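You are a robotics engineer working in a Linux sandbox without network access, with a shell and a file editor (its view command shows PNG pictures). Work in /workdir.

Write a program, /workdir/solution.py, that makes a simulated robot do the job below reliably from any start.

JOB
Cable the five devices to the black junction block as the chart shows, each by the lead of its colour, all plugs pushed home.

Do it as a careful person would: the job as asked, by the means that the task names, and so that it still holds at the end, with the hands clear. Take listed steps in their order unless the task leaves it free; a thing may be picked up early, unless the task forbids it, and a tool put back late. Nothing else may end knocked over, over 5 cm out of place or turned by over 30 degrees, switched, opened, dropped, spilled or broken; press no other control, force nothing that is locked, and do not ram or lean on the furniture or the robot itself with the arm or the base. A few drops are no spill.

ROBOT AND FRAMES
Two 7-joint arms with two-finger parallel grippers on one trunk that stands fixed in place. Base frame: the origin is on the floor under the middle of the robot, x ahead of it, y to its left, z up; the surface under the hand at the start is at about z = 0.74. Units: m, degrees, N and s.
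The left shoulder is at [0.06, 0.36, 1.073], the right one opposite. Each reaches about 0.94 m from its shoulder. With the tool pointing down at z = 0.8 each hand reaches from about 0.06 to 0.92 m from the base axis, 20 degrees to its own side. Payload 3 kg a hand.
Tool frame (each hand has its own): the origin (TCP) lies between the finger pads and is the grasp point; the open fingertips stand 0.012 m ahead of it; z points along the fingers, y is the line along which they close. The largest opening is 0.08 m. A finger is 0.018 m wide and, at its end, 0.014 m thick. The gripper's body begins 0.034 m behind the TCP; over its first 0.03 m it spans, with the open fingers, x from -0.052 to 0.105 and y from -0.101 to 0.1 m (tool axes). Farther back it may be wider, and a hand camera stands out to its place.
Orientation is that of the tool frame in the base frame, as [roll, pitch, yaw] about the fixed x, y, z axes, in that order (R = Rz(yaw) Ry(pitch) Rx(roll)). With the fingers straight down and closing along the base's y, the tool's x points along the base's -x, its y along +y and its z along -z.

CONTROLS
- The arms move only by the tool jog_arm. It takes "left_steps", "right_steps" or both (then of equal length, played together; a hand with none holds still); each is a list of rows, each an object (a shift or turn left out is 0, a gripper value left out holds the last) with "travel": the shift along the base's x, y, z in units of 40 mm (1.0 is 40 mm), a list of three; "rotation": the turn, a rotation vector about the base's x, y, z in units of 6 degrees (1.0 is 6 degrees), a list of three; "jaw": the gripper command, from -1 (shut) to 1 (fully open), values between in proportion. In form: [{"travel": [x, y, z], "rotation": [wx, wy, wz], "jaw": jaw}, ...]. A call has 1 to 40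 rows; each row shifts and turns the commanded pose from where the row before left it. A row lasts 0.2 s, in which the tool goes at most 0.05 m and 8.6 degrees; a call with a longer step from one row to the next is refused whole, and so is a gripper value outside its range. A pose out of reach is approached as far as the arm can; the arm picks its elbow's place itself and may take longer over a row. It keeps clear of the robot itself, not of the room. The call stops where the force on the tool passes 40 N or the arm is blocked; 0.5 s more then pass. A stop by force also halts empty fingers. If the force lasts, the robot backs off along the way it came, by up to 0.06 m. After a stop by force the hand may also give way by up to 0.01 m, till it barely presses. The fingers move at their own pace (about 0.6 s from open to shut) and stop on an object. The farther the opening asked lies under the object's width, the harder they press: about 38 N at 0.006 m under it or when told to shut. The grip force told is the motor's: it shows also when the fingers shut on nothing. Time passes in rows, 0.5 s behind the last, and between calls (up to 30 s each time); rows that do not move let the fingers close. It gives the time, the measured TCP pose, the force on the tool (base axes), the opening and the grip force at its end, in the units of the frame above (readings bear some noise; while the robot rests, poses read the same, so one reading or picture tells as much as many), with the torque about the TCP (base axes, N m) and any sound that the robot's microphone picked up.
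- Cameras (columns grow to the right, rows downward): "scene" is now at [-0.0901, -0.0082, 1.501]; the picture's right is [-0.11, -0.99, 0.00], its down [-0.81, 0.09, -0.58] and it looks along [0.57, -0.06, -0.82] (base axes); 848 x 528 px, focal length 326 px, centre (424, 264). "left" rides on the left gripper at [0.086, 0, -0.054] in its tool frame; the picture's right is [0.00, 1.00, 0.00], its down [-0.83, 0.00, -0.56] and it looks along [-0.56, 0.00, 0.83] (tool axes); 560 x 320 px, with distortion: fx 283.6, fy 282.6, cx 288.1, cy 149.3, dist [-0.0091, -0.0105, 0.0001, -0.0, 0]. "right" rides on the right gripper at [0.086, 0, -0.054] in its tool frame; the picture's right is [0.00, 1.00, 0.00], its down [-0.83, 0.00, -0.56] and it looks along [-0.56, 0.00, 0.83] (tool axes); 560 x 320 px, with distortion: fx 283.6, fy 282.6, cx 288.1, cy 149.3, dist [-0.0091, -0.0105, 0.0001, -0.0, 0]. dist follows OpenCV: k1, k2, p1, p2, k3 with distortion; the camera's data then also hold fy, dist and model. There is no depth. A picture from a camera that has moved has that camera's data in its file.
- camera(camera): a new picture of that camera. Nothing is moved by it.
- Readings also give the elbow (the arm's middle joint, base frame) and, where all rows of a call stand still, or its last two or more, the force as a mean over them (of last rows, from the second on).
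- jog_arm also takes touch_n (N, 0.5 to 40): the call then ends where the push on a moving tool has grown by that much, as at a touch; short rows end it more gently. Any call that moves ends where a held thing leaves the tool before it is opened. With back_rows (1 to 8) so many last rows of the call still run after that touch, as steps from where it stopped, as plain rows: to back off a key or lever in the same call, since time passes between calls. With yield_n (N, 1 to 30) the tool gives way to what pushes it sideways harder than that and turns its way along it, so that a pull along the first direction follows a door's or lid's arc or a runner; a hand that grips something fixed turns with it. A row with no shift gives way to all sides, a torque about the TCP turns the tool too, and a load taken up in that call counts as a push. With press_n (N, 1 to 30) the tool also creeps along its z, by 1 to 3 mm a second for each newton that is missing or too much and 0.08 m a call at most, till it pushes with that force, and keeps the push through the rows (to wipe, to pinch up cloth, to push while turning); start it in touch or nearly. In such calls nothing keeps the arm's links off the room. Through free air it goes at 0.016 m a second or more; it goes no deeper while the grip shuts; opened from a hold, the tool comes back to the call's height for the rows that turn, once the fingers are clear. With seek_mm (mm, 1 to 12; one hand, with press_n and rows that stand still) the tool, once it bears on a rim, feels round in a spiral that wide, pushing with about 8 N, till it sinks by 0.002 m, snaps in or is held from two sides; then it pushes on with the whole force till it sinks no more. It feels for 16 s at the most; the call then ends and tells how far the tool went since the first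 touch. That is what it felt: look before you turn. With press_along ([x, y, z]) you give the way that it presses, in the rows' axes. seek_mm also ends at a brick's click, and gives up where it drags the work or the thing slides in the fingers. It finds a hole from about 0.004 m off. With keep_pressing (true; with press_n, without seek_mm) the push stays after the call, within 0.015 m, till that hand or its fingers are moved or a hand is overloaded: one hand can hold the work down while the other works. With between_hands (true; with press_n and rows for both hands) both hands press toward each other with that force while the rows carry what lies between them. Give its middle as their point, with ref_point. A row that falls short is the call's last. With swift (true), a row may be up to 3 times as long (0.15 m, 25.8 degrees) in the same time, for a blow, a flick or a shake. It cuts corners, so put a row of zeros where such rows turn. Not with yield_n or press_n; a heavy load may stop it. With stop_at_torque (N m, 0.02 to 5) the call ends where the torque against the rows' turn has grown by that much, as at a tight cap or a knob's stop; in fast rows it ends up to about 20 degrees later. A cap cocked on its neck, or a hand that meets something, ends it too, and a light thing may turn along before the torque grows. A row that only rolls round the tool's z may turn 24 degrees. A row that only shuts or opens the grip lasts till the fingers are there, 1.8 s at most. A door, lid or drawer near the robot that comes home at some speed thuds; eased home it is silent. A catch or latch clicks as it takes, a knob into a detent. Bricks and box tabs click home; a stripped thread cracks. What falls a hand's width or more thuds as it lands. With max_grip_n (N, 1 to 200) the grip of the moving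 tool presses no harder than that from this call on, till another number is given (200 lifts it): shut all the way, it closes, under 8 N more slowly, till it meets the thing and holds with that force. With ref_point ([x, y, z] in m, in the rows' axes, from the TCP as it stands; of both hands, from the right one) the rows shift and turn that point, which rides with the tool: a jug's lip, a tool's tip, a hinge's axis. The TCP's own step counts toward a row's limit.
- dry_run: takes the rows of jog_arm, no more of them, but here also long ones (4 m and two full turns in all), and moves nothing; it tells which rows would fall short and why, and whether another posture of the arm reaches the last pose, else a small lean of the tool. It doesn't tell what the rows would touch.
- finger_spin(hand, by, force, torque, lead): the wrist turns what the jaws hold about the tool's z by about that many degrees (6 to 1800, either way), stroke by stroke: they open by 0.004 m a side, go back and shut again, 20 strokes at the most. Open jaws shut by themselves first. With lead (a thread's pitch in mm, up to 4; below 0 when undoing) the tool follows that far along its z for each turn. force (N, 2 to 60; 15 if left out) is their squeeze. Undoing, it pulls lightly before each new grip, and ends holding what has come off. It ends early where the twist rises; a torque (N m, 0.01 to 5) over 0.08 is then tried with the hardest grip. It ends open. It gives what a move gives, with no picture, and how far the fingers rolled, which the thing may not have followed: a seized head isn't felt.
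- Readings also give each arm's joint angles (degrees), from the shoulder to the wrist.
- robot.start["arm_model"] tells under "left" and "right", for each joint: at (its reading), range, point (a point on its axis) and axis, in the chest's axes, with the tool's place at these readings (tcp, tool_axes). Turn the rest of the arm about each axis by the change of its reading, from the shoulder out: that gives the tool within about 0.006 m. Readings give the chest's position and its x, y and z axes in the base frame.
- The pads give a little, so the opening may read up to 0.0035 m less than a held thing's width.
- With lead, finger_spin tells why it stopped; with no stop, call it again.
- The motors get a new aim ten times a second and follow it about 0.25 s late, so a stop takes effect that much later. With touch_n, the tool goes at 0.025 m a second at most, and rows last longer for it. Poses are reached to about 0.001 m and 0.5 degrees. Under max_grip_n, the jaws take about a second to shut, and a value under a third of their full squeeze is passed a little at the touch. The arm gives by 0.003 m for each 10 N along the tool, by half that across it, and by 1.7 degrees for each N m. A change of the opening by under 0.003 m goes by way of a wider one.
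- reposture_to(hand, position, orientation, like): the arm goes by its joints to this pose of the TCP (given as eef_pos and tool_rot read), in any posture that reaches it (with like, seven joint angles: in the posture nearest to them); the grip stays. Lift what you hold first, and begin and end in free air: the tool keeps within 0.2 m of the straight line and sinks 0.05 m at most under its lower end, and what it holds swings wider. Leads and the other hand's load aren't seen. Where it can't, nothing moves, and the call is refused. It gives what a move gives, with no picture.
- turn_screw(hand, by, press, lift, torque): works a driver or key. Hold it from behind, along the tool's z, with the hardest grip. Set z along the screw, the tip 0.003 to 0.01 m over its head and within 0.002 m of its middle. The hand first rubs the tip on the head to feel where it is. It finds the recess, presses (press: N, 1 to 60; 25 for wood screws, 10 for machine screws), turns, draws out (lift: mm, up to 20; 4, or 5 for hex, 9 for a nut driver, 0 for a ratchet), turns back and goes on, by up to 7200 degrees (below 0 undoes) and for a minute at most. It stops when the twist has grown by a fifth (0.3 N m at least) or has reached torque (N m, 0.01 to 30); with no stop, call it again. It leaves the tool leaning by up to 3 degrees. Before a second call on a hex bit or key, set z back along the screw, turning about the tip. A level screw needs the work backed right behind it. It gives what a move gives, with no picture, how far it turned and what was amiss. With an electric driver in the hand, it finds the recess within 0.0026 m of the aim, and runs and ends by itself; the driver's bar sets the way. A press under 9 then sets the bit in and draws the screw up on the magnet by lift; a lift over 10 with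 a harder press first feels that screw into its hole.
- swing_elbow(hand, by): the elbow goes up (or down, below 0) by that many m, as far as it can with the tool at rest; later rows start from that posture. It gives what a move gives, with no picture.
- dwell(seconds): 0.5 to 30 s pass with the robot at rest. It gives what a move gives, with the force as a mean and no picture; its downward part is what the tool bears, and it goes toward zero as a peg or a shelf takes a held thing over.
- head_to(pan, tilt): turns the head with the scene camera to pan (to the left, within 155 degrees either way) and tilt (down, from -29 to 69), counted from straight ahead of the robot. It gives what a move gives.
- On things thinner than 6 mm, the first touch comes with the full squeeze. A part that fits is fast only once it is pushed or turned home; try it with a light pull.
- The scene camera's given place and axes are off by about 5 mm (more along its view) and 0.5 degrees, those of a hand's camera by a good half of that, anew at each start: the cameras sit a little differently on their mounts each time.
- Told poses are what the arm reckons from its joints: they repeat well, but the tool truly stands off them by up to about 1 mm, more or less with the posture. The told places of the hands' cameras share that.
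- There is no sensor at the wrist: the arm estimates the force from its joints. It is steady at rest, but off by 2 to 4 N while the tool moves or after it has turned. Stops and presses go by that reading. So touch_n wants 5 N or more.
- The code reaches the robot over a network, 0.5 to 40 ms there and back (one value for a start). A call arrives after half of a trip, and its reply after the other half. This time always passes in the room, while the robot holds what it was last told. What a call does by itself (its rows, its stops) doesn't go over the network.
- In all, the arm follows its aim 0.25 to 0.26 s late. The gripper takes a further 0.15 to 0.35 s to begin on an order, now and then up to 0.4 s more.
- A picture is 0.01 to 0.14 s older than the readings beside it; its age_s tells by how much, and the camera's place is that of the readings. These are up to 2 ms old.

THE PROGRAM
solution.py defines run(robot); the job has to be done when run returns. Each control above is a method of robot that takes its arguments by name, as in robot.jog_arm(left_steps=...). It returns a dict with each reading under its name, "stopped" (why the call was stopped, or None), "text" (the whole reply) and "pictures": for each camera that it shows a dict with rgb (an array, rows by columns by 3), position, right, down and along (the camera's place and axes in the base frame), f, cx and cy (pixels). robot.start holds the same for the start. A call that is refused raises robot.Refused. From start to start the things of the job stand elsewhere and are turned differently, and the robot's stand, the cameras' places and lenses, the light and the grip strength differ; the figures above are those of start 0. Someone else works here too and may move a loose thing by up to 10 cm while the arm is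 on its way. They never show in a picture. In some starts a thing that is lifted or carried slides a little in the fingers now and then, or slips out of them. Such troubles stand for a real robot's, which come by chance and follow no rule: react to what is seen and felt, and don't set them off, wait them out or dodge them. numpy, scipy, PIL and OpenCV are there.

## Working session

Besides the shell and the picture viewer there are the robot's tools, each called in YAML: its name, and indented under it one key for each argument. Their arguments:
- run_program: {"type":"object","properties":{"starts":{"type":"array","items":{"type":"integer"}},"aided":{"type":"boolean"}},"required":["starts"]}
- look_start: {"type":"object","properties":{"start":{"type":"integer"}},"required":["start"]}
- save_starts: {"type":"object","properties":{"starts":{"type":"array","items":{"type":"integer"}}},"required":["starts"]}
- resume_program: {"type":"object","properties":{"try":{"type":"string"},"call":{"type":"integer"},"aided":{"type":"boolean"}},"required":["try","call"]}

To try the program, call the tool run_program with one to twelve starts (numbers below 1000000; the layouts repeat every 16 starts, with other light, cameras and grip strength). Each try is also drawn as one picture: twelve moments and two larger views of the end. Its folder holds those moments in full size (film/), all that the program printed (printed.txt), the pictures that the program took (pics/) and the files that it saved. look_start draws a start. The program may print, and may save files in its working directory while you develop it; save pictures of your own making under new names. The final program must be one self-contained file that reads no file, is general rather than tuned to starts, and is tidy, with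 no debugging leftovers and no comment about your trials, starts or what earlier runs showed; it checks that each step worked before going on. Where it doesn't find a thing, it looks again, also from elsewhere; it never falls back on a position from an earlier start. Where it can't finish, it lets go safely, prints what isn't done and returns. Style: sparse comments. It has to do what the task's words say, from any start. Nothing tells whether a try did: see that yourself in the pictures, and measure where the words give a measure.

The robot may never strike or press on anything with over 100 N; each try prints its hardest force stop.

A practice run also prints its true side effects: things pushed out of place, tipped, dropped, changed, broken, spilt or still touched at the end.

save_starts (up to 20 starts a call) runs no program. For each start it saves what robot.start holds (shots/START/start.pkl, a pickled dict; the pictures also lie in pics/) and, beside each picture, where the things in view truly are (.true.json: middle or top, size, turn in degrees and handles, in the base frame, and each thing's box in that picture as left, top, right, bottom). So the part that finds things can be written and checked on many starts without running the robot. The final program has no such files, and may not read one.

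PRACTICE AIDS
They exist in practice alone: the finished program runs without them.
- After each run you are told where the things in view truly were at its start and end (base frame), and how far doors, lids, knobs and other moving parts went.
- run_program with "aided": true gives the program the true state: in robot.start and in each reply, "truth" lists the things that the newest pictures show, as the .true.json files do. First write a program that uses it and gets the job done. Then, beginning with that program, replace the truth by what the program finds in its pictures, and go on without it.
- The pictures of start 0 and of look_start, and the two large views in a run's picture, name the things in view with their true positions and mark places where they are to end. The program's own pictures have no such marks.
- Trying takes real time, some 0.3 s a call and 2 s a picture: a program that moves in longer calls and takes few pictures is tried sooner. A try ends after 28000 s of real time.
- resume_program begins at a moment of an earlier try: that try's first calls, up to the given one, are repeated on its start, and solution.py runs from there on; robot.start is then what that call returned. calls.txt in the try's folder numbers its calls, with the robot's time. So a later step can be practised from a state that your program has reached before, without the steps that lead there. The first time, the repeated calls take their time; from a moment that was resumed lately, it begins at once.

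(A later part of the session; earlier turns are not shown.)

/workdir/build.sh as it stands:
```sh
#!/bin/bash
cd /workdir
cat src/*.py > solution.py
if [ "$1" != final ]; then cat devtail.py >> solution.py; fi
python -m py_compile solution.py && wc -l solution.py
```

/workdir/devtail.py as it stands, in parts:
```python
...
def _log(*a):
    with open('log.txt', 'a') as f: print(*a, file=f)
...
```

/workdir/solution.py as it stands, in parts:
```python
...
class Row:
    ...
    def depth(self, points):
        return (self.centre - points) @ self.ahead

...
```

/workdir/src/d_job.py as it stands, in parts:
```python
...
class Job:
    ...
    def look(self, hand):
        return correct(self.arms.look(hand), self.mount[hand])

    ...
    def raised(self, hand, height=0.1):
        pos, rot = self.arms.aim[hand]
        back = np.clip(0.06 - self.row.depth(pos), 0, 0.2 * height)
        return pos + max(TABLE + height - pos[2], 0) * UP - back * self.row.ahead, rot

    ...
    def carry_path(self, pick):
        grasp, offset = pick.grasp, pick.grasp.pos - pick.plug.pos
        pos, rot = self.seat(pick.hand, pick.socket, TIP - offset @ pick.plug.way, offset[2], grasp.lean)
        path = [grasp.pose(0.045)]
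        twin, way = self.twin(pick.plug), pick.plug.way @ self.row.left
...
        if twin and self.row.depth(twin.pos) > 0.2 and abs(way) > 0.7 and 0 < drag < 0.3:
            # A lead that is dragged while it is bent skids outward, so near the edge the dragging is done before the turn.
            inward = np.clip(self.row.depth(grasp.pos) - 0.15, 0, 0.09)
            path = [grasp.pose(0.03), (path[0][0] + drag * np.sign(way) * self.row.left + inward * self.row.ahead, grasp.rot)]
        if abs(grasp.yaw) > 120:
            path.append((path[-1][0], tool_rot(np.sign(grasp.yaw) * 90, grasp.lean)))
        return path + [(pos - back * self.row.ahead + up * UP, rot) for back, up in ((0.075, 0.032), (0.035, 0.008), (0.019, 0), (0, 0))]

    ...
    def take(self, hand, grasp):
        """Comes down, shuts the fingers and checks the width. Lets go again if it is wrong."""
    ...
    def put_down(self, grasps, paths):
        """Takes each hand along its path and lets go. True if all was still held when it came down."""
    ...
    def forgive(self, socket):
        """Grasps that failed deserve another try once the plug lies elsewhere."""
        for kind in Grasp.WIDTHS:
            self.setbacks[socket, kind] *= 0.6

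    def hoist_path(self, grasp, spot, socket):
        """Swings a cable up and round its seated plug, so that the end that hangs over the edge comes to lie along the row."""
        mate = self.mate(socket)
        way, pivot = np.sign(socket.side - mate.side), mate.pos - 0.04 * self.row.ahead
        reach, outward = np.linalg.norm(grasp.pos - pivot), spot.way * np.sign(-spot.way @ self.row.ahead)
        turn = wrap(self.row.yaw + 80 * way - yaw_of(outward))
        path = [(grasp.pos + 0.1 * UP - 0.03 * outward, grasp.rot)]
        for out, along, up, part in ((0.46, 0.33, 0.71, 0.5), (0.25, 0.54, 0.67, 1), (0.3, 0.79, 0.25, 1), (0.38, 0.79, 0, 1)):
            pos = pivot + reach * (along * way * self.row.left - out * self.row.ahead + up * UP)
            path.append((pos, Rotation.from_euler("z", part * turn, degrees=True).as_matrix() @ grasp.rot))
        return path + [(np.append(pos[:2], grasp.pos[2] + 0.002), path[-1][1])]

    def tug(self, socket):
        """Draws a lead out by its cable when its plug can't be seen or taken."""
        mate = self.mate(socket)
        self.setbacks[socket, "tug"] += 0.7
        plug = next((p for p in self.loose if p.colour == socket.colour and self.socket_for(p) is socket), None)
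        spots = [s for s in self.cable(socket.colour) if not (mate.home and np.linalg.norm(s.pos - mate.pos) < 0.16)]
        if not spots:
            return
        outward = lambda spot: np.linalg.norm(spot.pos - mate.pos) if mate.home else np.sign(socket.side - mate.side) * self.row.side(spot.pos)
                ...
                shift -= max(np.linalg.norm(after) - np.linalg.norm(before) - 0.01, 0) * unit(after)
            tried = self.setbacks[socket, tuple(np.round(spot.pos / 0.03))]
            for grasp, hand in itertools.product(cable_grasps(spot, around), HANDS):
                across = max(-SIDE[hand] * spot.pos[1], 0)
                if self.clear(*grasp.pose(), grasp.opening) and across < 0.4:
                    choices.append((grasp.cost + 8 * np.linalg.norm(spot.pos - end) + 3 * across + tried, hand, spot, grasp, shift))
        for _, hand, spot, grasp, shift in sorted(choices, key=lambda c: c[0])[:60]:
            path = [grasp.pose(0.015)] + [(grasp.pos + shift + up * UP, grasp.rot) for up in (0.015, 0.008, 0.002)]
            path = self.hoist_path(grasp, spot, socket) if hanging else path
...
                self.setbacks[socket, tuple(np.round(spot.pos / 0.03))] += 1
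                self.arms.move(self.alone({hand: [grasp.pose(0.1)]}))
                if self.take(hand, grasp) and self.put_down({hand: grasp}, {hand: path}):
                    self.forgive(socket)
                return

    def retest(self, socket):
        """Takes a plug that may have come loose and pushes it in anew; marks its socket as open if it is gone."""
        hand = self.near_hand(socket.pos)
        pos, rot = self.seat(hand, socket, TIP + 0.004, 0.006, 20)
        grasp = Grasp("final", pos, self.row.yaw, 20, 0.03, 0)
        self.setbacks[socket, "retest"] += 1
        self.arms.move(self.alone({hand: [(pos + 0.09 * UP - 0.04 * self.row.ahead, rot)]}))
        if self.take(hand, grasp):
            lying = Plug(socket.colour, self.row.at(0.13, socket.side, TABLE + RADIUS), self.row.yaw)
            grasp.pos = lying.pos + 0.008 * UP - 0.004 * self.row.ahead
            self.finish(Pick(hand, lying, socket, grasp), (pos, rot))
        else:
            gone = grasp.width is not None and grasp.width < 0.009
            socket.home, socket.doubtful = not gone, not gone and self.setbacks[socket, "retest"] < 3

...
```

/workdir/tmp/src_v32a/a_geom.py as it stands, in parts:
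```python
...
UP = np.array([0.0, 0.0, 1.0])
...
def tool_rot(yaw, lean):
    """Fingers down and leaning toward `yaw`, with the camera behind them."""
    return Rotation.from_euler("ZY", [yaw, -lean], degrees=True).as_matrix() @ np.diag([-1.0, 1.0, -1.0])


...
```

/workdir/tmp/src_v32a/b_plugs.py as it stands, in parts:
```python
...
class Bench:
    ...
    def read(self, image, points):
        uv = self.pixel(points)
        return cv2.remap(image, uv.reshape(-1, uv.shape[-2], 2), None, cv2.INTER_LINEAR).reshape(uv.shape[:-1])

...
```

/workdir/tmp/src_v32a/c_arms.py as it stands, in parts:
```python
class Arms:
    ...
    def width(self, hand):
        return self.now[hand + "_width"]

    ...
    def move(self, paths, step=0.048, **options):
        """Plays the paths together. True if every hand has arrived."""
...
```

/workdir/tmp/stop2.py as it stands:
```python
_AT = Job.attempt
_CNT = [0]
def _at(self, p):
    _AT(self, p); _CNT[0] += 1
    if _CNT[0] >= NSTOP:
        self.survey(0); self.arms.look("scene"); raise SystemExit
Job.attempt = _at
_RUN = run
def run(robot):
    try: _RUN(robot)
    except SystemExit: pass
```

View /workdir/runs/061_start59/m.png

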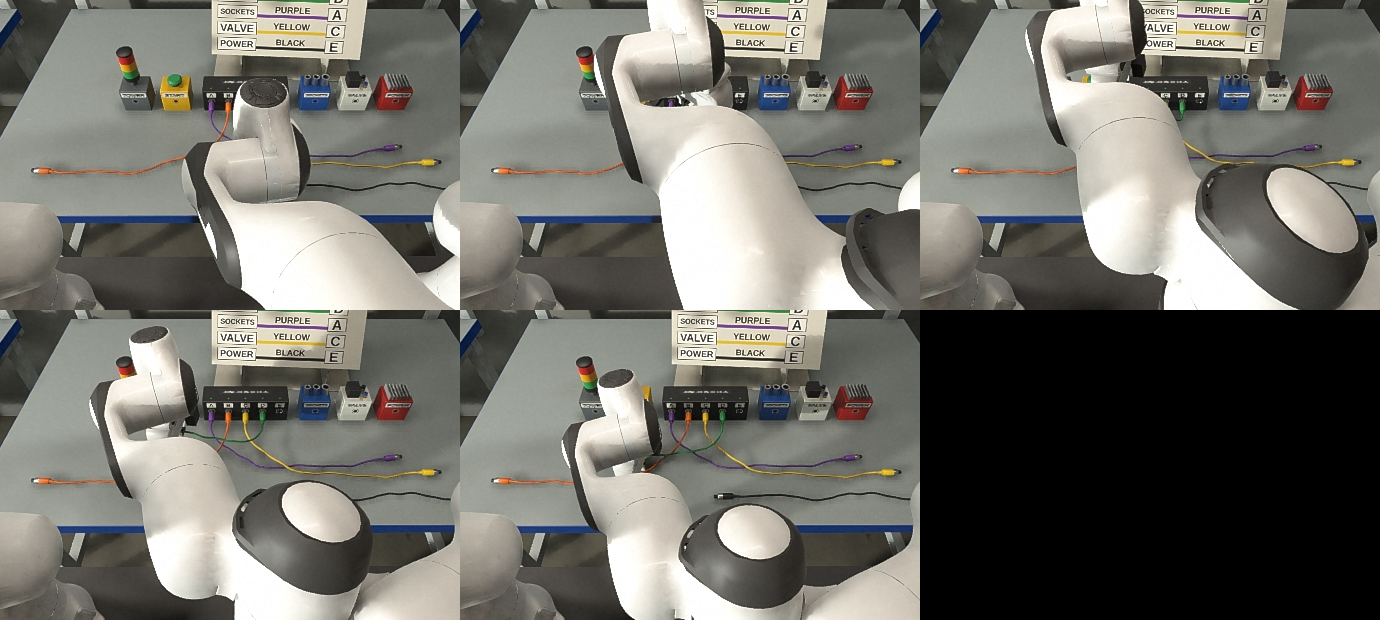

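```bash
cd /workdir; cat > tmp/film.py <<'E'
_PD = Job.put_down
def _pd(self, grasps, paths):
    ims = []
    (hand, path), = paths.items()
    self.arms.move({"left": [(np.array([0.40, 0.56, 0.98]), tool_rot(-90, 28))]})
    snap = lambda: ims.append(cv2.rotate(self.arms.look("left").rgb, cv2.ROTATE_180))
    snap()
    for pose in path[:-1]:
        self.arms.move({hand: [pose]}, step=0.03); snap()
        _log('   at', _d(self, self.arms.pose(hand)[0]), self.arms.pose(hand)[0][2], self.arms.now[hand + '_wrist_force'], self.arms.width(hand))
    r = _PD(self, grasps, {hand: path[-2:]}); snap()
    self.arms.move({hand: [self.raised(hand)]}); snap()
    while len(ims) % 3: ims.append(ims[-1] * 0)
    cv2.imwrite("m.png", np.vstack([np.hstack(ims[i:i + 3]) for i in range(0, len(ims), 3)])[..., ::-1])
    return r
Job.put_down = _pd
E
python mkres2.py 051_start59 "NSTOP=1
$(cat tmp/stop2.py tmp/film.py)"
```

```text
1413 solution.py
```

resume_program:
  try: "051_start59"
  call: 173

```text
start 59: the program ran to its end; ended at 355 s after 41 calls; force stops 0; side effects: none; picture: runs/062_start59/film.png
truly, at the start (base frame, m): orange lead middle [0.41, 0.061, 0.745]; orange plug middle [0.442, 0.33, 0.747], turned 174.0 degrees; orange plug middle [0.419, -0.207, 0.747], turned -166.0 degrees; green lead middle [0.305, -0.121, 0.743]; green plug middle [0.286, 0.151, 0.747], turned -176.0 degrees; green plug middle [0.323, -0.392, 0.747], turned -176.0 degrees; purple lead middle [0.502, -0.047, 0.743]; purple plug middle [0.5, 0.225, 0.747], turned -180.0 degrees; purple plug middle [0.504, -0.319, 0.747], turned -180.0 degrees; yellow lead middle [0.426, 0.024, 0.743]; yellow plug middle [0.389, 0.292, 0.747], turned -179.0 degrees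; yellow plug middle [0.466, -0.243, 0.747], turned -176.0 degrees; black lead middle [0.347, -0.011, 0.743]; black plug middle [0.342, 0.261, 0.747], turned -179.0 degrees; black plug middle [0.353, -0.283, 0.747], turned -179.0 degrees; cabling chart middle [0.771, -0.119, 0.918], turned -93.0 degrees
truly, at the end (base frame, m): orange lead middle [0.394, 0.23, 0.751]; orange plug middle [0.361, 0.493, 0.748], turned 177.0 degrees; orange plug middle [0.537, 0.046, 0.782], turned -90.0 degrees; green lead middle [0.424, 0.112, 0.766]; green plug middle [0.313, 0.146, 0.748], turned -50.0 degrees; green plug middle [0.537, -0.046, 0.782], turned -91.0 degrees; purple lead middle [0.422, -0.108, 0.751]; purple plug middle [0.537, 0.091, 0.782], turned 91.0 degrees; purple plug middle [0.426, -0.373, 0.748], turned -171.0 degrees; yellow lead middle [0.404, -0.192, 0.751]; yellow plug middle [0.537, 0.0, 0.781], turned 91.0 degrees; yellow plug middle [0.383, -0.457, 0.748], turned -178.0 degrees; black lead middle [0.32, -0.317, 0.743]; black plug middle [0.319, -0.046, 0.747], turned -179.0 degrees; black plug middle [0.318, -0.588, 0.747], turned 180.0 degrees
```

View /workdir/runs/062_start59/m.png

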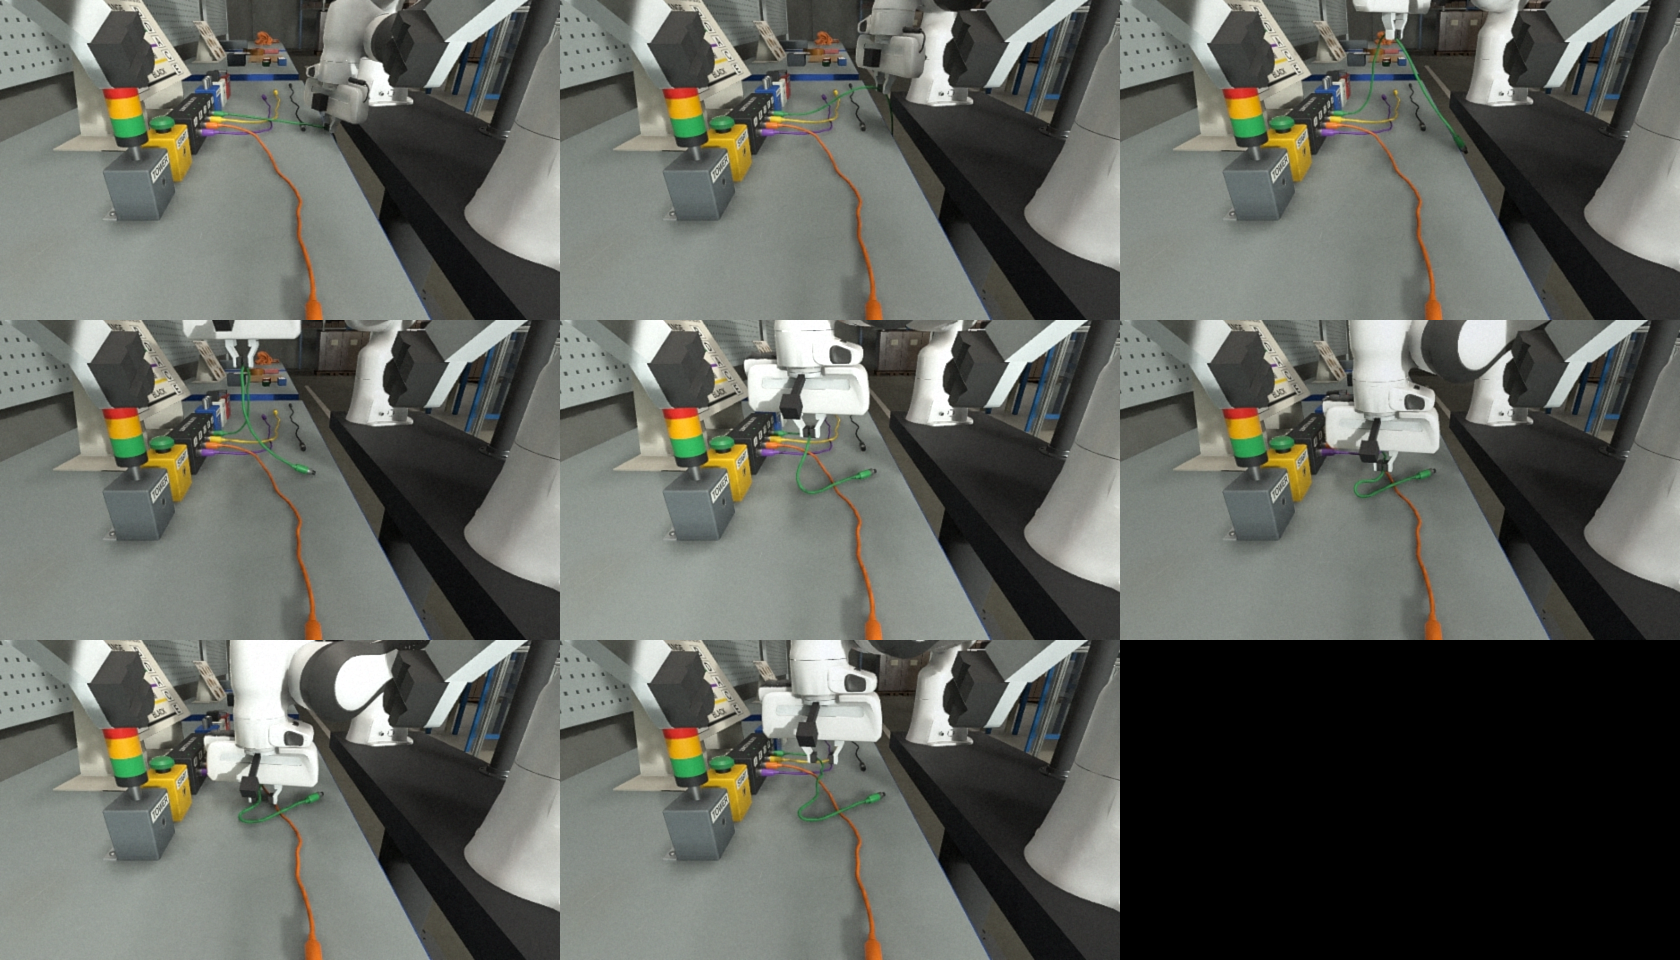

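```bash
cd /workdir; sed -i 's/((0.46, 0.33, 0.71, 0.5), (0.25, 0.54, 0.67, 1), (0.3, 0.79, 0.25, 1), (0.38, 0.79, 0, 1))/((0.4, 0.2, 0.78, 0.3), (0.25, 0.45, 0.74, 1), (0.25, 0.7, 0.52, 1), (0.28, 0.82, 0.2, 1), (0.3, 0.82, -0.06, 1))/' src/d_job.py; python mkres2.py 051_start59 "NSTOP=3
$(cat tmp/stop2.py)"
```

```text
1413 solution.py
```

resume_program:
  try: "051_start59"
  call: 173

```text
start 59: the program ran to its end; ended at 384 s after 47 calls; force stops 0; side effects: none; picture: runs/063_start59/film.png
truly, at the start (base frame, m): orange lead middle [0.41, 0.061, 0.745]; orange plug middle [0.442, 0.33, 0.747], turned 174.0 degrees; orange plug middle [0.419, -0.207, 0.747], turned -166.0 degrees; green lead middle [0.305, -0.121, 0.743]; green plug middle [0.286, 0.151, 0.747], turned -176.0 degrees; green plug middle [0.323, -0.392, 0.747], turned -176.0 degrees; purple lead middle [0.502, -0.047, 0.743]; purple plug middle [0.5, 0.225, 0.747], turned -180.0 degrees; purple plug middle [0.504, -0.319, 0.747], turned -180.0 degrees; yellow lead middle [0.426, 0.024, 0.743]; yellow plug middle [0.389, 0.292, 0.747], turned -179.0 degrees; yellow plug middle [0.466, -0.243, 0.747], turned -176.0 degrees; black lead middle [0.347, -0.011, 0.743]; black plug middle [0.342, 0.261, 0.747], turned -179.0 degrees; black plug middle [0.353, -0.283, 0.747], turned -179.0 degrees; cabling chart middle [0.771, -0.119, 0.918], turned -93.0 degrees
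truly, at the end (base frame, m): orange lead middle [0.392, 0.222, 0.751]; orange plug middle [0.362, 0.484, 0.748], turned 179.0 degrees; orange plug middle [0.537, 0.046, 0.782], turned -90.0 degrees; green lead middle [0.405, 0.089, 0.765]; green plug middle [0.249, 0.061, 0.747], turned -56.0 degrees; green plug middle [0.537, -0.045, 0.783], turned -92.0 degrees; purple lead middle [0.423, -0.108, 0.75]; purple plug middle [0.537, 0.091, 0.782], turned 91.0 degrees; purple plug middle [0.426, -0.374, 0.748], turned -171.0 degrees; yellow lead middle [0.404, -0.192, 0.75]; yellow plug middle [0.537, 0.0, 0.781], turned 91.0 degrees; yellow plug middle [0.383, -0.457, 0.748], turned -179.0 degrees; black lead middle [0.318, -0.317, 0.743]; black plug middle [0.304, -0.046, 0.748], turned -172.0 degrees; black plug middle [0.317, -0.588, 0.748], turned 180.0 degrees
```

```bash
cd /workdir; cat runs/063_start59/log.txt | cut -c1-220
```

```text
home [('purple', np.True_), ('orange', np.True_), ('yellow', np.True_), ('green', np.True_)]
T314 survey v8 or(196,489,86|0.83) ye(171,-448,-89|0.90) pu(129,-366,-81|0.90) bl(236,-580,-90|0.88) bl(236,-51,92|0.76)
  choose (None, 'green', 'd-0.000 u0.191', 'to 0.191', None)
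  take True w 0.0041 z0.7532
  put True d0.119 u0.172
  tugged green 0.191
    reposture right True [  4. -33.   5. 150.   5.  77.   6.] 339.5
T340 survey v10 or(194,480,89|0.83) ye(170,-449,-89|0.91) pu(129,-366,-81|0.89) bl(235,-51,92|0.91) bl(235,-582,-91|0.88)
  choose (None, 'green', 'd-0.000 u0.191', 'to 0.191', None)
    move ['left'] {'step': 0.008, 'touch_n': 6} SHORT None stopped in row 3 (left hand): the force on the tool changed by as much as was asked; the commanded pose now li 
    move ['left'] {'step': 0.008, 'touch_n': 9} SHORT None stopped in row 1 (left hand): the force on the tool changed by as much as was asked; the commanded pose now li 
  take False w 0.0 z0.7579
  tugged green 0.191
T356 survey v12 or(194,479,89|0.83) ye(171,-449,-89|0.90) pu(129,-365,-82|0.89) bl(235,-51,91|0.92) bl(235,-582,-90|0.88)
  choose (None, 'green', 'd-0.000 u0.191', 'to 0.191', None)
  take True w 0.004 z0.7534
  put True d0.120 u0.174
  tugged green 0.191
T380 survey v14 or(194,479,89|0.84) ye(171,-449,-89|0.90) pu(130,-366,-81|0.89) bl(236,-581,-90|0.89) bl(250,-49,98|0.88)
```

```bash
cd /workdir; python - <<'E'
p='src/d_job.py'; s=open(p).read()
a=s.index("    def hoist_path("); b=s.index("    def tug(self, socket):")
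s=s[:a]+'''    def hoist_path(self, grasp, socket):
        """Swings a cable up over its seated plug and down on the far side, which draws a hanging end onto the bench."""
        mate = self.mate(socket)
        way, pivot = np.sign(socket.side - mate.side), mate.pos - 0.04 * self.row.ahead
        reach = np.linalg.norm(grasp.pos - pivot)
        arc = [pivot + reach * (along * way * self.row.left - out * self.row.ahead + up * UP) for out, along, up in
               ((0.4, 0.25, 0.75), (0.2, 0.1, 0.84), (0.18, -0.35, 0.77), (0.2, -0.7, 0.47), (0.25, -0.82, 0))]
        return [(pos, grasp.rot) for pos in (grasp.pos + 0.1 * UP + 0.03 * self.row.ahead, *arc, np.append(arc[-1][:2], grasp.pos[2] + 0.01))]

'''+s[b:]
s=s.replace("self.hoist_path(grasp, spot, socket)","self.hoist_path(grasp, socket)")
open(p,'w').write(s)
E
python mkres2.py 051_start59
```

```text
1410 solution.py
```

resume_program:
  try: "051_start59"
  call: 173

```text
start 59: the program ran to its end; ended at 529 s after 126 calls; force stops 0; side effects: none; picture: runs/064_start59/film.png
truly, at the start (base frame, m): orange lead middle [0.41, 0.061, 0.745]; orange plug middle [0.442, 0.33, 0.747], turned 174.0 degrees; orange plug middle [0.419, -0.207, 0.747], turned -166.0 degrees; green lead middle [0.305, -0.121, 0.743]; green plug middle [0.286, 0.151, 0.747], turned -176.0 degrees; green plug middle [0.323, -0.392, 0.747], turned -176.0 degrees; purple lead middle [0.502, -0.047, 0.743]; purple plug middle [0.5, 0.225, 0.747], turned -180.0 degrees; purple plug middle [0.504, -0.319, 0.747], turned -180.0 degrees; yellow lead middle [0.426, 0.024, 0.743]; yellow plug middle [0.389, 0.292, 0.747], turned -179.0 degrees; yellow plug middle [0.466, -0.243, 0.747], turned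 -176.0 degrees; black lead middle [0.347, -0.011, 0.743]; black plug middle [0.342, 0.261, 0.747], turned -179.0 degrees; black plug middle [0.353, -0.283, 0.747], turned -179.0 degrees; cabling chart middle [0.771, -0.119, 0.918], turned -93.0 degrees
truly, at the end (base frame, m): orange lead middle [0.405, 0.174, 0.76]; orange plug middle [0.537, 0.3, 0.783], turned 90.0 degrees; orange plug middle [0.537, 0.046, 0.782], turned -90.0 degrees; green lead middle [0.452, 0.028, 0.779]; green plug middle [0.536, 0.187, 0.782], turned 97.0 degrees; green plug middle [0.536, -0.047, 0.782], turned -88.0 degrees; purple lead middle [0.41, -0.052, 0.758]; purple plug middle [0.537, 0.091, 0.782], turned 91.0 degrees; purple plug middle [0.537, -0.19, 0.781], turned -89.0 degrees; yellow lead middle [0.455, -0.13, 0.789]; yellow plug middle [0.537, 0.0, 0.781], turned 91.0 degrees; yellow plug middle [0.536, -0.299, 0.782], turned -93.0 degrees; black lead middle [0.456, -0.197, 0.779]; black plug middle [0.537, -0.092, 0.782], turned 89.0 degrees; black plug middle [0.537, -0.409, 0.782], turned -92.0 degrees
time 529.1 home 10 cpu 45
```

```bash
cd /workdir; cat runs/064_start59/log.txt | grep -v '^      ' | cut -c1-170
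```

```text
home [('purple', np.True_), ('orange', np.True_), ('yellow', np.True_), ('green', np.True_)]
T315 survey v8 or(195,489,86|0.82) ye(171,-449,-88|0.89) pu(129,-365,-81|0.90) bl(235,-581,-90|0.88) bl(236,-51,92|0.80)
  choose (None, 'green', 'd-0.000 u0.191', 'to 0.191', None)
  take True w 0.004 z0.7531
  put True d0.105 u-0.258
  tugged green 0.191
    HEARD thud jog_arm
    reposture right True [  4. -33.   5. 150.   5.  77.   6.] 341.2
T341 survey v10 or(195,488,86|0.83) ye(170,-447,-87|0.84) gr(150,-452,-82|0.89) pu(129,-366,-81|0.90) bl(240,-49,89|0.91) bl(235,-582,-91|0.87)
  choose ('left', 'black', 'd0.240 u-0.049', 'to -0.090', ('final', 89, 20, 0.0))
  close v11 ('off', array([1., 1., 0.]), 0.89, 'final', 20, 'z0.7556', 0.0)
  take True w 0.014 z0.7546
  push True [-0.   0.4 -1.6] w 0.014 snap stopped in row 10 (left hand): the force on the tool changed by as muc [-74. -73. 117. 106.  76.  40.   9.]
T367 survey v13 or(195,489,86|0.82) ye(170,-448,-87|0.86) gr(147,-458,-78|0.82) pu(129,-366,-81|0.89) bl(231,-533,-96|0.91)
  choose ('right', 'purple', 'd0.129 u-0.366', 'to -0.189', ('final', -81, 20, 0.0))
  close v14 ('off', array([ 0., -0.,  0.]), 0.85, 'final', 20, 'z0.7556', 0.0)
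  take True w 0.014 z0.7555
  push True [1.  1.1 0.6] w 0.0139 snap stopped in row 11 (right hand): the force on the tool changed by as mu [-139.  -26.  164.  146.   12.   -9.   15.]
T394 survey v16 or(195,488,86|0.82) ye(173,-418,-83|0.85) gr(148,-457,-79|0.86) bl(229,-509,-93|0.92)
  choose ('right', 'yellow', 'd0.173 u-0.418', 'to -0.298', ('final', -83, 20, 0.3))
  close v17 ('off', array([-0.5,  0. ,  0. ]), 0.87, 'final', 20, 'z0.7592', 0.3)
  take True w 0.0137 z0.7596
  push True [3.3 1.1 0.8] w 0.0135 snap stopped in row 5 (right hand): it sank and bears again, or is held fro [-158.  -25.  157.  146.  -49.  -12.   52.]
    reposture right True [  9. -33.   0. 150.   3.  77.   8.] 428.1
T428 survey v19 or(195,489,86|0.82) gr(204,-465,-108|0.81) bl(227,-503,-88|0.90)
  choose ('right', 'green', 'd0.204 u-0.465', 'to 0.191', ('final', -108, 20, 0.3))
  close v20 ('off', array([0. , 0.5, 0. ]), 0.74, 'final', 20, 'z0.7592', 0.3)
  take True w 0.0137 z0.7594
  push True [ 0.8  2.  -0.4] w 0.0137 snap stopped in row 11 (right hand): the force on the tool changed by as mu [-101.  -54.  148.   93.   17.   28.   47.]
    reposture right True [  9. -32.   0. 150.   3.  77.   8.] 458.2
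T458 survey v22 or(195,488,86|0.83) bl(271,-208,-95|0.92)
  choose ('left', 'orange', 'd0.195 u0.488', 'to 0.301', ('final', 86, 20, 0.0))
  close v23 ('off', array([2., 2., 0.]), 0.82, 'final', 20, 'z0.7556', 0.0)
  take True w 0.0139 z0.7549
  push True [ 1.2  1.3 -1.2] w 0.0139 snap stopped in row 10 (left hand): the force on the tool changed by as muc [-100.  -47.  122.  139.  107.   27.  -65.]
T483 survey v25 bl(271,-207,-95|0.94)
  choose ('right', 'black', 'd0.271 u-0.207', 'to -0.408', ('final', -95, 20, 0.0))
  close v26 ('off', array([-0.5,  1. ,  0. ]), 0.88, 'final', 20, 'z0.7556', 0.0)
  take True w 0.0139 z0.7560
  push True [1.2 0.4 0.5] w 0.0139 snap stopped in row 11 (right hand): the force on the tool changed by as mu [-161.  -32.  142.  140.  -75.  -24.   66.]
    reposture left True [  4. -33.   5. 150.   5.  77.   7.] 509.2
    climbed right [ 0.479 -0.4    1.07 ] [-40. -26.  15. 170. -52. -32.  38.]
    reposture right True [  3. -33.   6. 151.   5.  77.   6.] 514.6
T515 survey v28 
  check_row v34 []
```

```bash
cd /workdir; python - <<'E'
p='tmp/film.py'; s=open(p).read()
s=s.replace("np.array([0.40, 0.56, 0.98]), tool_rot(-90, 28)","np.array([0.40, 0.36, 1.02]), tool_rot(-90, 22)")
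s=s.replace("    snap()\n    for pose in path[:-1]:\n        self.arms.move({hand: [pose]}, step=0.03); snap()","    for pose in path[:-1]:\n        self.arms.move({hand: [pose]}, step=0.03); snap()")
s=s.replace("    self.arms.move({hand: [self.raised(hand)]}); snap()\n","    self.arms.move({hand: [0.05]}); snap(); self.arms.move({hand: [self.raised(hand)]}); snap()\n")
open(p,'w').write(s)
E
python mkres2.py 051_start59 "NSTOP=1
$(cat tmp/stop2.py tmp/film.py)"
```

```text
1410 solution.py
```

resume_program:
  try: "051_start59"
  call: 173

```text
start 59: the program ran to its end; ended at 354 s after 44 calls; force stops 0; side effects: none; picture: runs/065_start59/film.png
truly, at the start (base frame, m): orange lead middle [0.41, 0.061, 0.745]; orange plug middle [0.442, 0.33, 0.747], turned 174.0 degrees; orange plug middle [0.419, -0.207, 0.747], turned -166.0 degrees; green lead middle [0.305, -0.121, 0.743]; green plug middle [0.286, 0.151, 0.747], turned -176.0 degrees; green plug middle [0.323, -0.392, 0.747], turned -176.0 degrees; purple lead middle [0.502, -0.047, 0.743]; purple plug middle [0.5, 0.225, 0.747], turned -180.0 degrees; purple plug middle [0.504, -0.319, 0.747], turned -180.0 degrees; yellow lead middle [0.426, 0.024, 0.743]; yellow plug middle [0.389, 0.292, 0.747], turned -179.0 degrees; yellow plug middle [0.466, -0.243, 0.747], turned -176.0 degrees; black lead middle [0.347, -0.011, 0.743]; black plug middle [0.342, 0.261, 0.747], turned -179.0 degrees; black plug middle [0.353, -0.283, 0.747], turned -179.0 degrees; cabling chart middle [0.771, -0.119, 0.918], turned -93.0 degrees
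truly, at the end (base frame, m): orange lead middle [0.394, 0.23, 0.752]; orange plug middle [0.361, 0.494, 0.748], turned 176.0 degrees; orange plug middle [0.537, 0.046, 0.782], turned -90.0 degrees; green lead middle [0.414, -0.168, 0.778]; green plug middle [0.332, -0.076, 0.748], turned -3.0 degrees; green plug middle [0.537, -0.046, 0.783], turned -90.0 degrees; purple lead middle [0.422, -0.108, 0.751]; purple plug middle [0.537, 0.091, 0.782], turned 91.0 degrees; purple plug middle [0.426, -0.374, 0.748], turned -171.0 degrees; yellow lead middle [0.404, -0.192, 0.75]; yellow plug middle [0.537, 0.0, 0.781], turned 91.0 degrees; yellow plug middle [0.383, -0.457, 0.748], turned -179.0 degrees; black lead middle [0.319, -0.318, 0.743]; black plug middle [0.317, -0.046, 0.748], turned -179.0 degrees; black plug middle [0.313, -0.589, 0.748], turned 178.0 degrees
```

View /workdir/runs/065_start59/m.png

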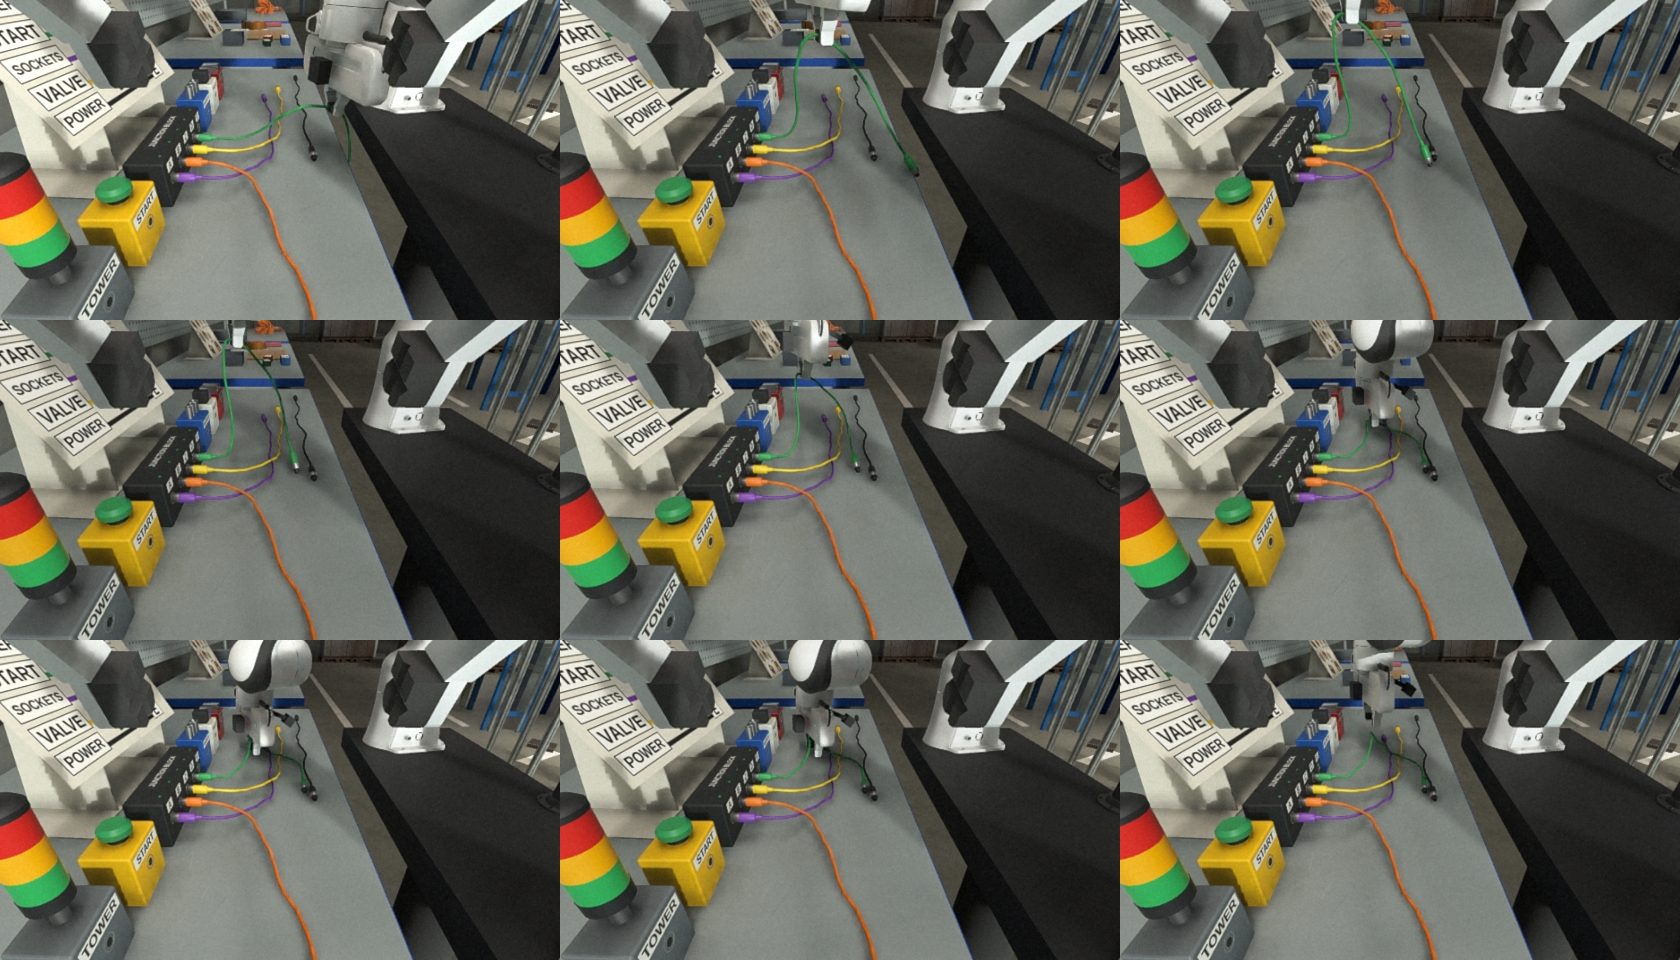

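```bash
cd /workdir; python - <<'E'
p='src/d_job.py'; s=open(p).read()
s=s.replace("inward = np.clip(self.row.depth(grasp.pos) - 0.15, 0, 0.09)","inward = min(self.row.depth(grasp.pos) - 0.15, 0.09)")
s=s.replace('''                if self.take(hand, grasp) and self.put_down({hand: grasp}, {hand: path}):
                    self.forgive(socket)
''','''                if self.take(hand, grasp):
                    grasp.opening = 0.06 if hanging else grasp.opening
                    if self.put_down({hand: grasp}, {hand: path}):
                        self.forgive(socket)
''')
open(p,'w').write(s)
E
./build.sh final; diff tmp/solution_v31.py solution.py; cp solution.py tmp/solution_v32.py; rm -rf tmp/src_v32; cp -r src tmp/src_v32
```

```text
1345 solution.py
784a785,793
>     def locate_row(self, scene):
>         """The row as the head sees it, with its place corrected from closer by."""
>         row = find_block(scene)
>         if not row:
>             return None
>         self.arms.move(self.alone({"right": [(row.at(0.1, 0, TABLE + 0.16), tool_rot(row.yaw, 13), OPEN)]}))
>         near = find_block(self.arms.look("right"))
>         return Row(near.centre, row.yaw) if near and np.linalg.norm(near.centre - row.centre) < 0.06 else row
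> 
827c836
<             self.row = self.rough_row = find_block(scene)
---
>             self.row = self.rough_row = self.locate_row(scene)
854c863
<         return next((p for p in self.loose if p.colour == plug.colour and p is not plug), None)
---
>         return next((p for p in self.loose if p.colour == plug.colour and np.linalg.norm(p.pos - plug.pos) > 0.025), None)
987a997,1002
>         twin, way = self.twin(pick.plug), pick.plug.way @ self.row.left
>         drag = (pick.socket.side - self.row.side(grasp.pos)) * np.sign(way) + 0.08
>         if twin and self.row.depth(twin.pos) > 0.2 and abs(way) > 0.7 and 0 < drag < 0.3:
>             # A lead that is dragged while it is bent skids outward, so near the edge the dragging is done before the turn.
>             inward = min(self.row.depth(grasp.pos) - 0.15, 0.09)
>             path = [grasp.pose(0.03), (path[0][0] + drag * np.sign(way) * self.row.left + inward * self.row.ahead, grasp.rot)]
989c1004
<             path.append((path[0][0], tool_rot(np.sign(grasp.yaw) * 90, grasp.lean)))
---
>             path.append((path[-1][0], tool_rot(np.sign(grasp.yaw) * 90, grasp.lean)))
1212a1228,1236
>     def hoist_path(self, grasp, socket):
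>         """Swings a cable up over its seated plug and down on the far side, which draws a hanging end onto the bench."""
>         mate = self.mate(socket)
>         way, pivot = np.sign(socket.side - mate.side), mate.pos - 0.04 * self.row.ahead
>         reach = np.linalg.norm(grasp.pos - pivot)
>         arc = [pivot + reach * (along * way * self.row.left - out * self.row.ahead + up * UP) for out, along, up in
>                ((0.4, 0.25, 0.75), (0.2, 0.1, 0.84), (0.18, -0.35, 0.77), (0.2, -0.7, 0.47), (0.25, -0.82, 0))]
>         return [(pos, grasp.rot) for pos in (grasp.pos + 0.1 * UP + 0.03 * self.row.ahead, *arc, np.append(arc[-1][:2], grasp.pos[2] + 0.01))]
> 
1222a1247
>         hanging = mate.home and not plug and self.row.depth(end) > 0.285 and np.linalg.norm(end - mate.pos) < 0.4
1240c1265,1266
<             if self.clear(*path[-1], grasp.opening) and self.arms.can_follow(self.alone({hand: [grasp.pose(0.1), grasp.pose()] + path})):
---
>             path = self.hoist_path(grasp, socket) if hanging else path
>             if all(self.clear(*pose, grasp.opening) for pose in path) and self.arms.can_follow(self.alone({hand: [grasp.pose(0.1), grasp.pose()] + path})):
1243,1244c1269,1272
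<                 if self.take(hand, grasp) and self.put_down({hand: grasp}, {hand: path}):
<                     self.forgive(socket)
---
>                 if self.take(hand, grasp):
>                     grasp.opening = 0.06 if hanging else grasp.opening
>                     if self.put_down({hand: grasp}, {hand: path}):
>                         self.forgive(socket)
```

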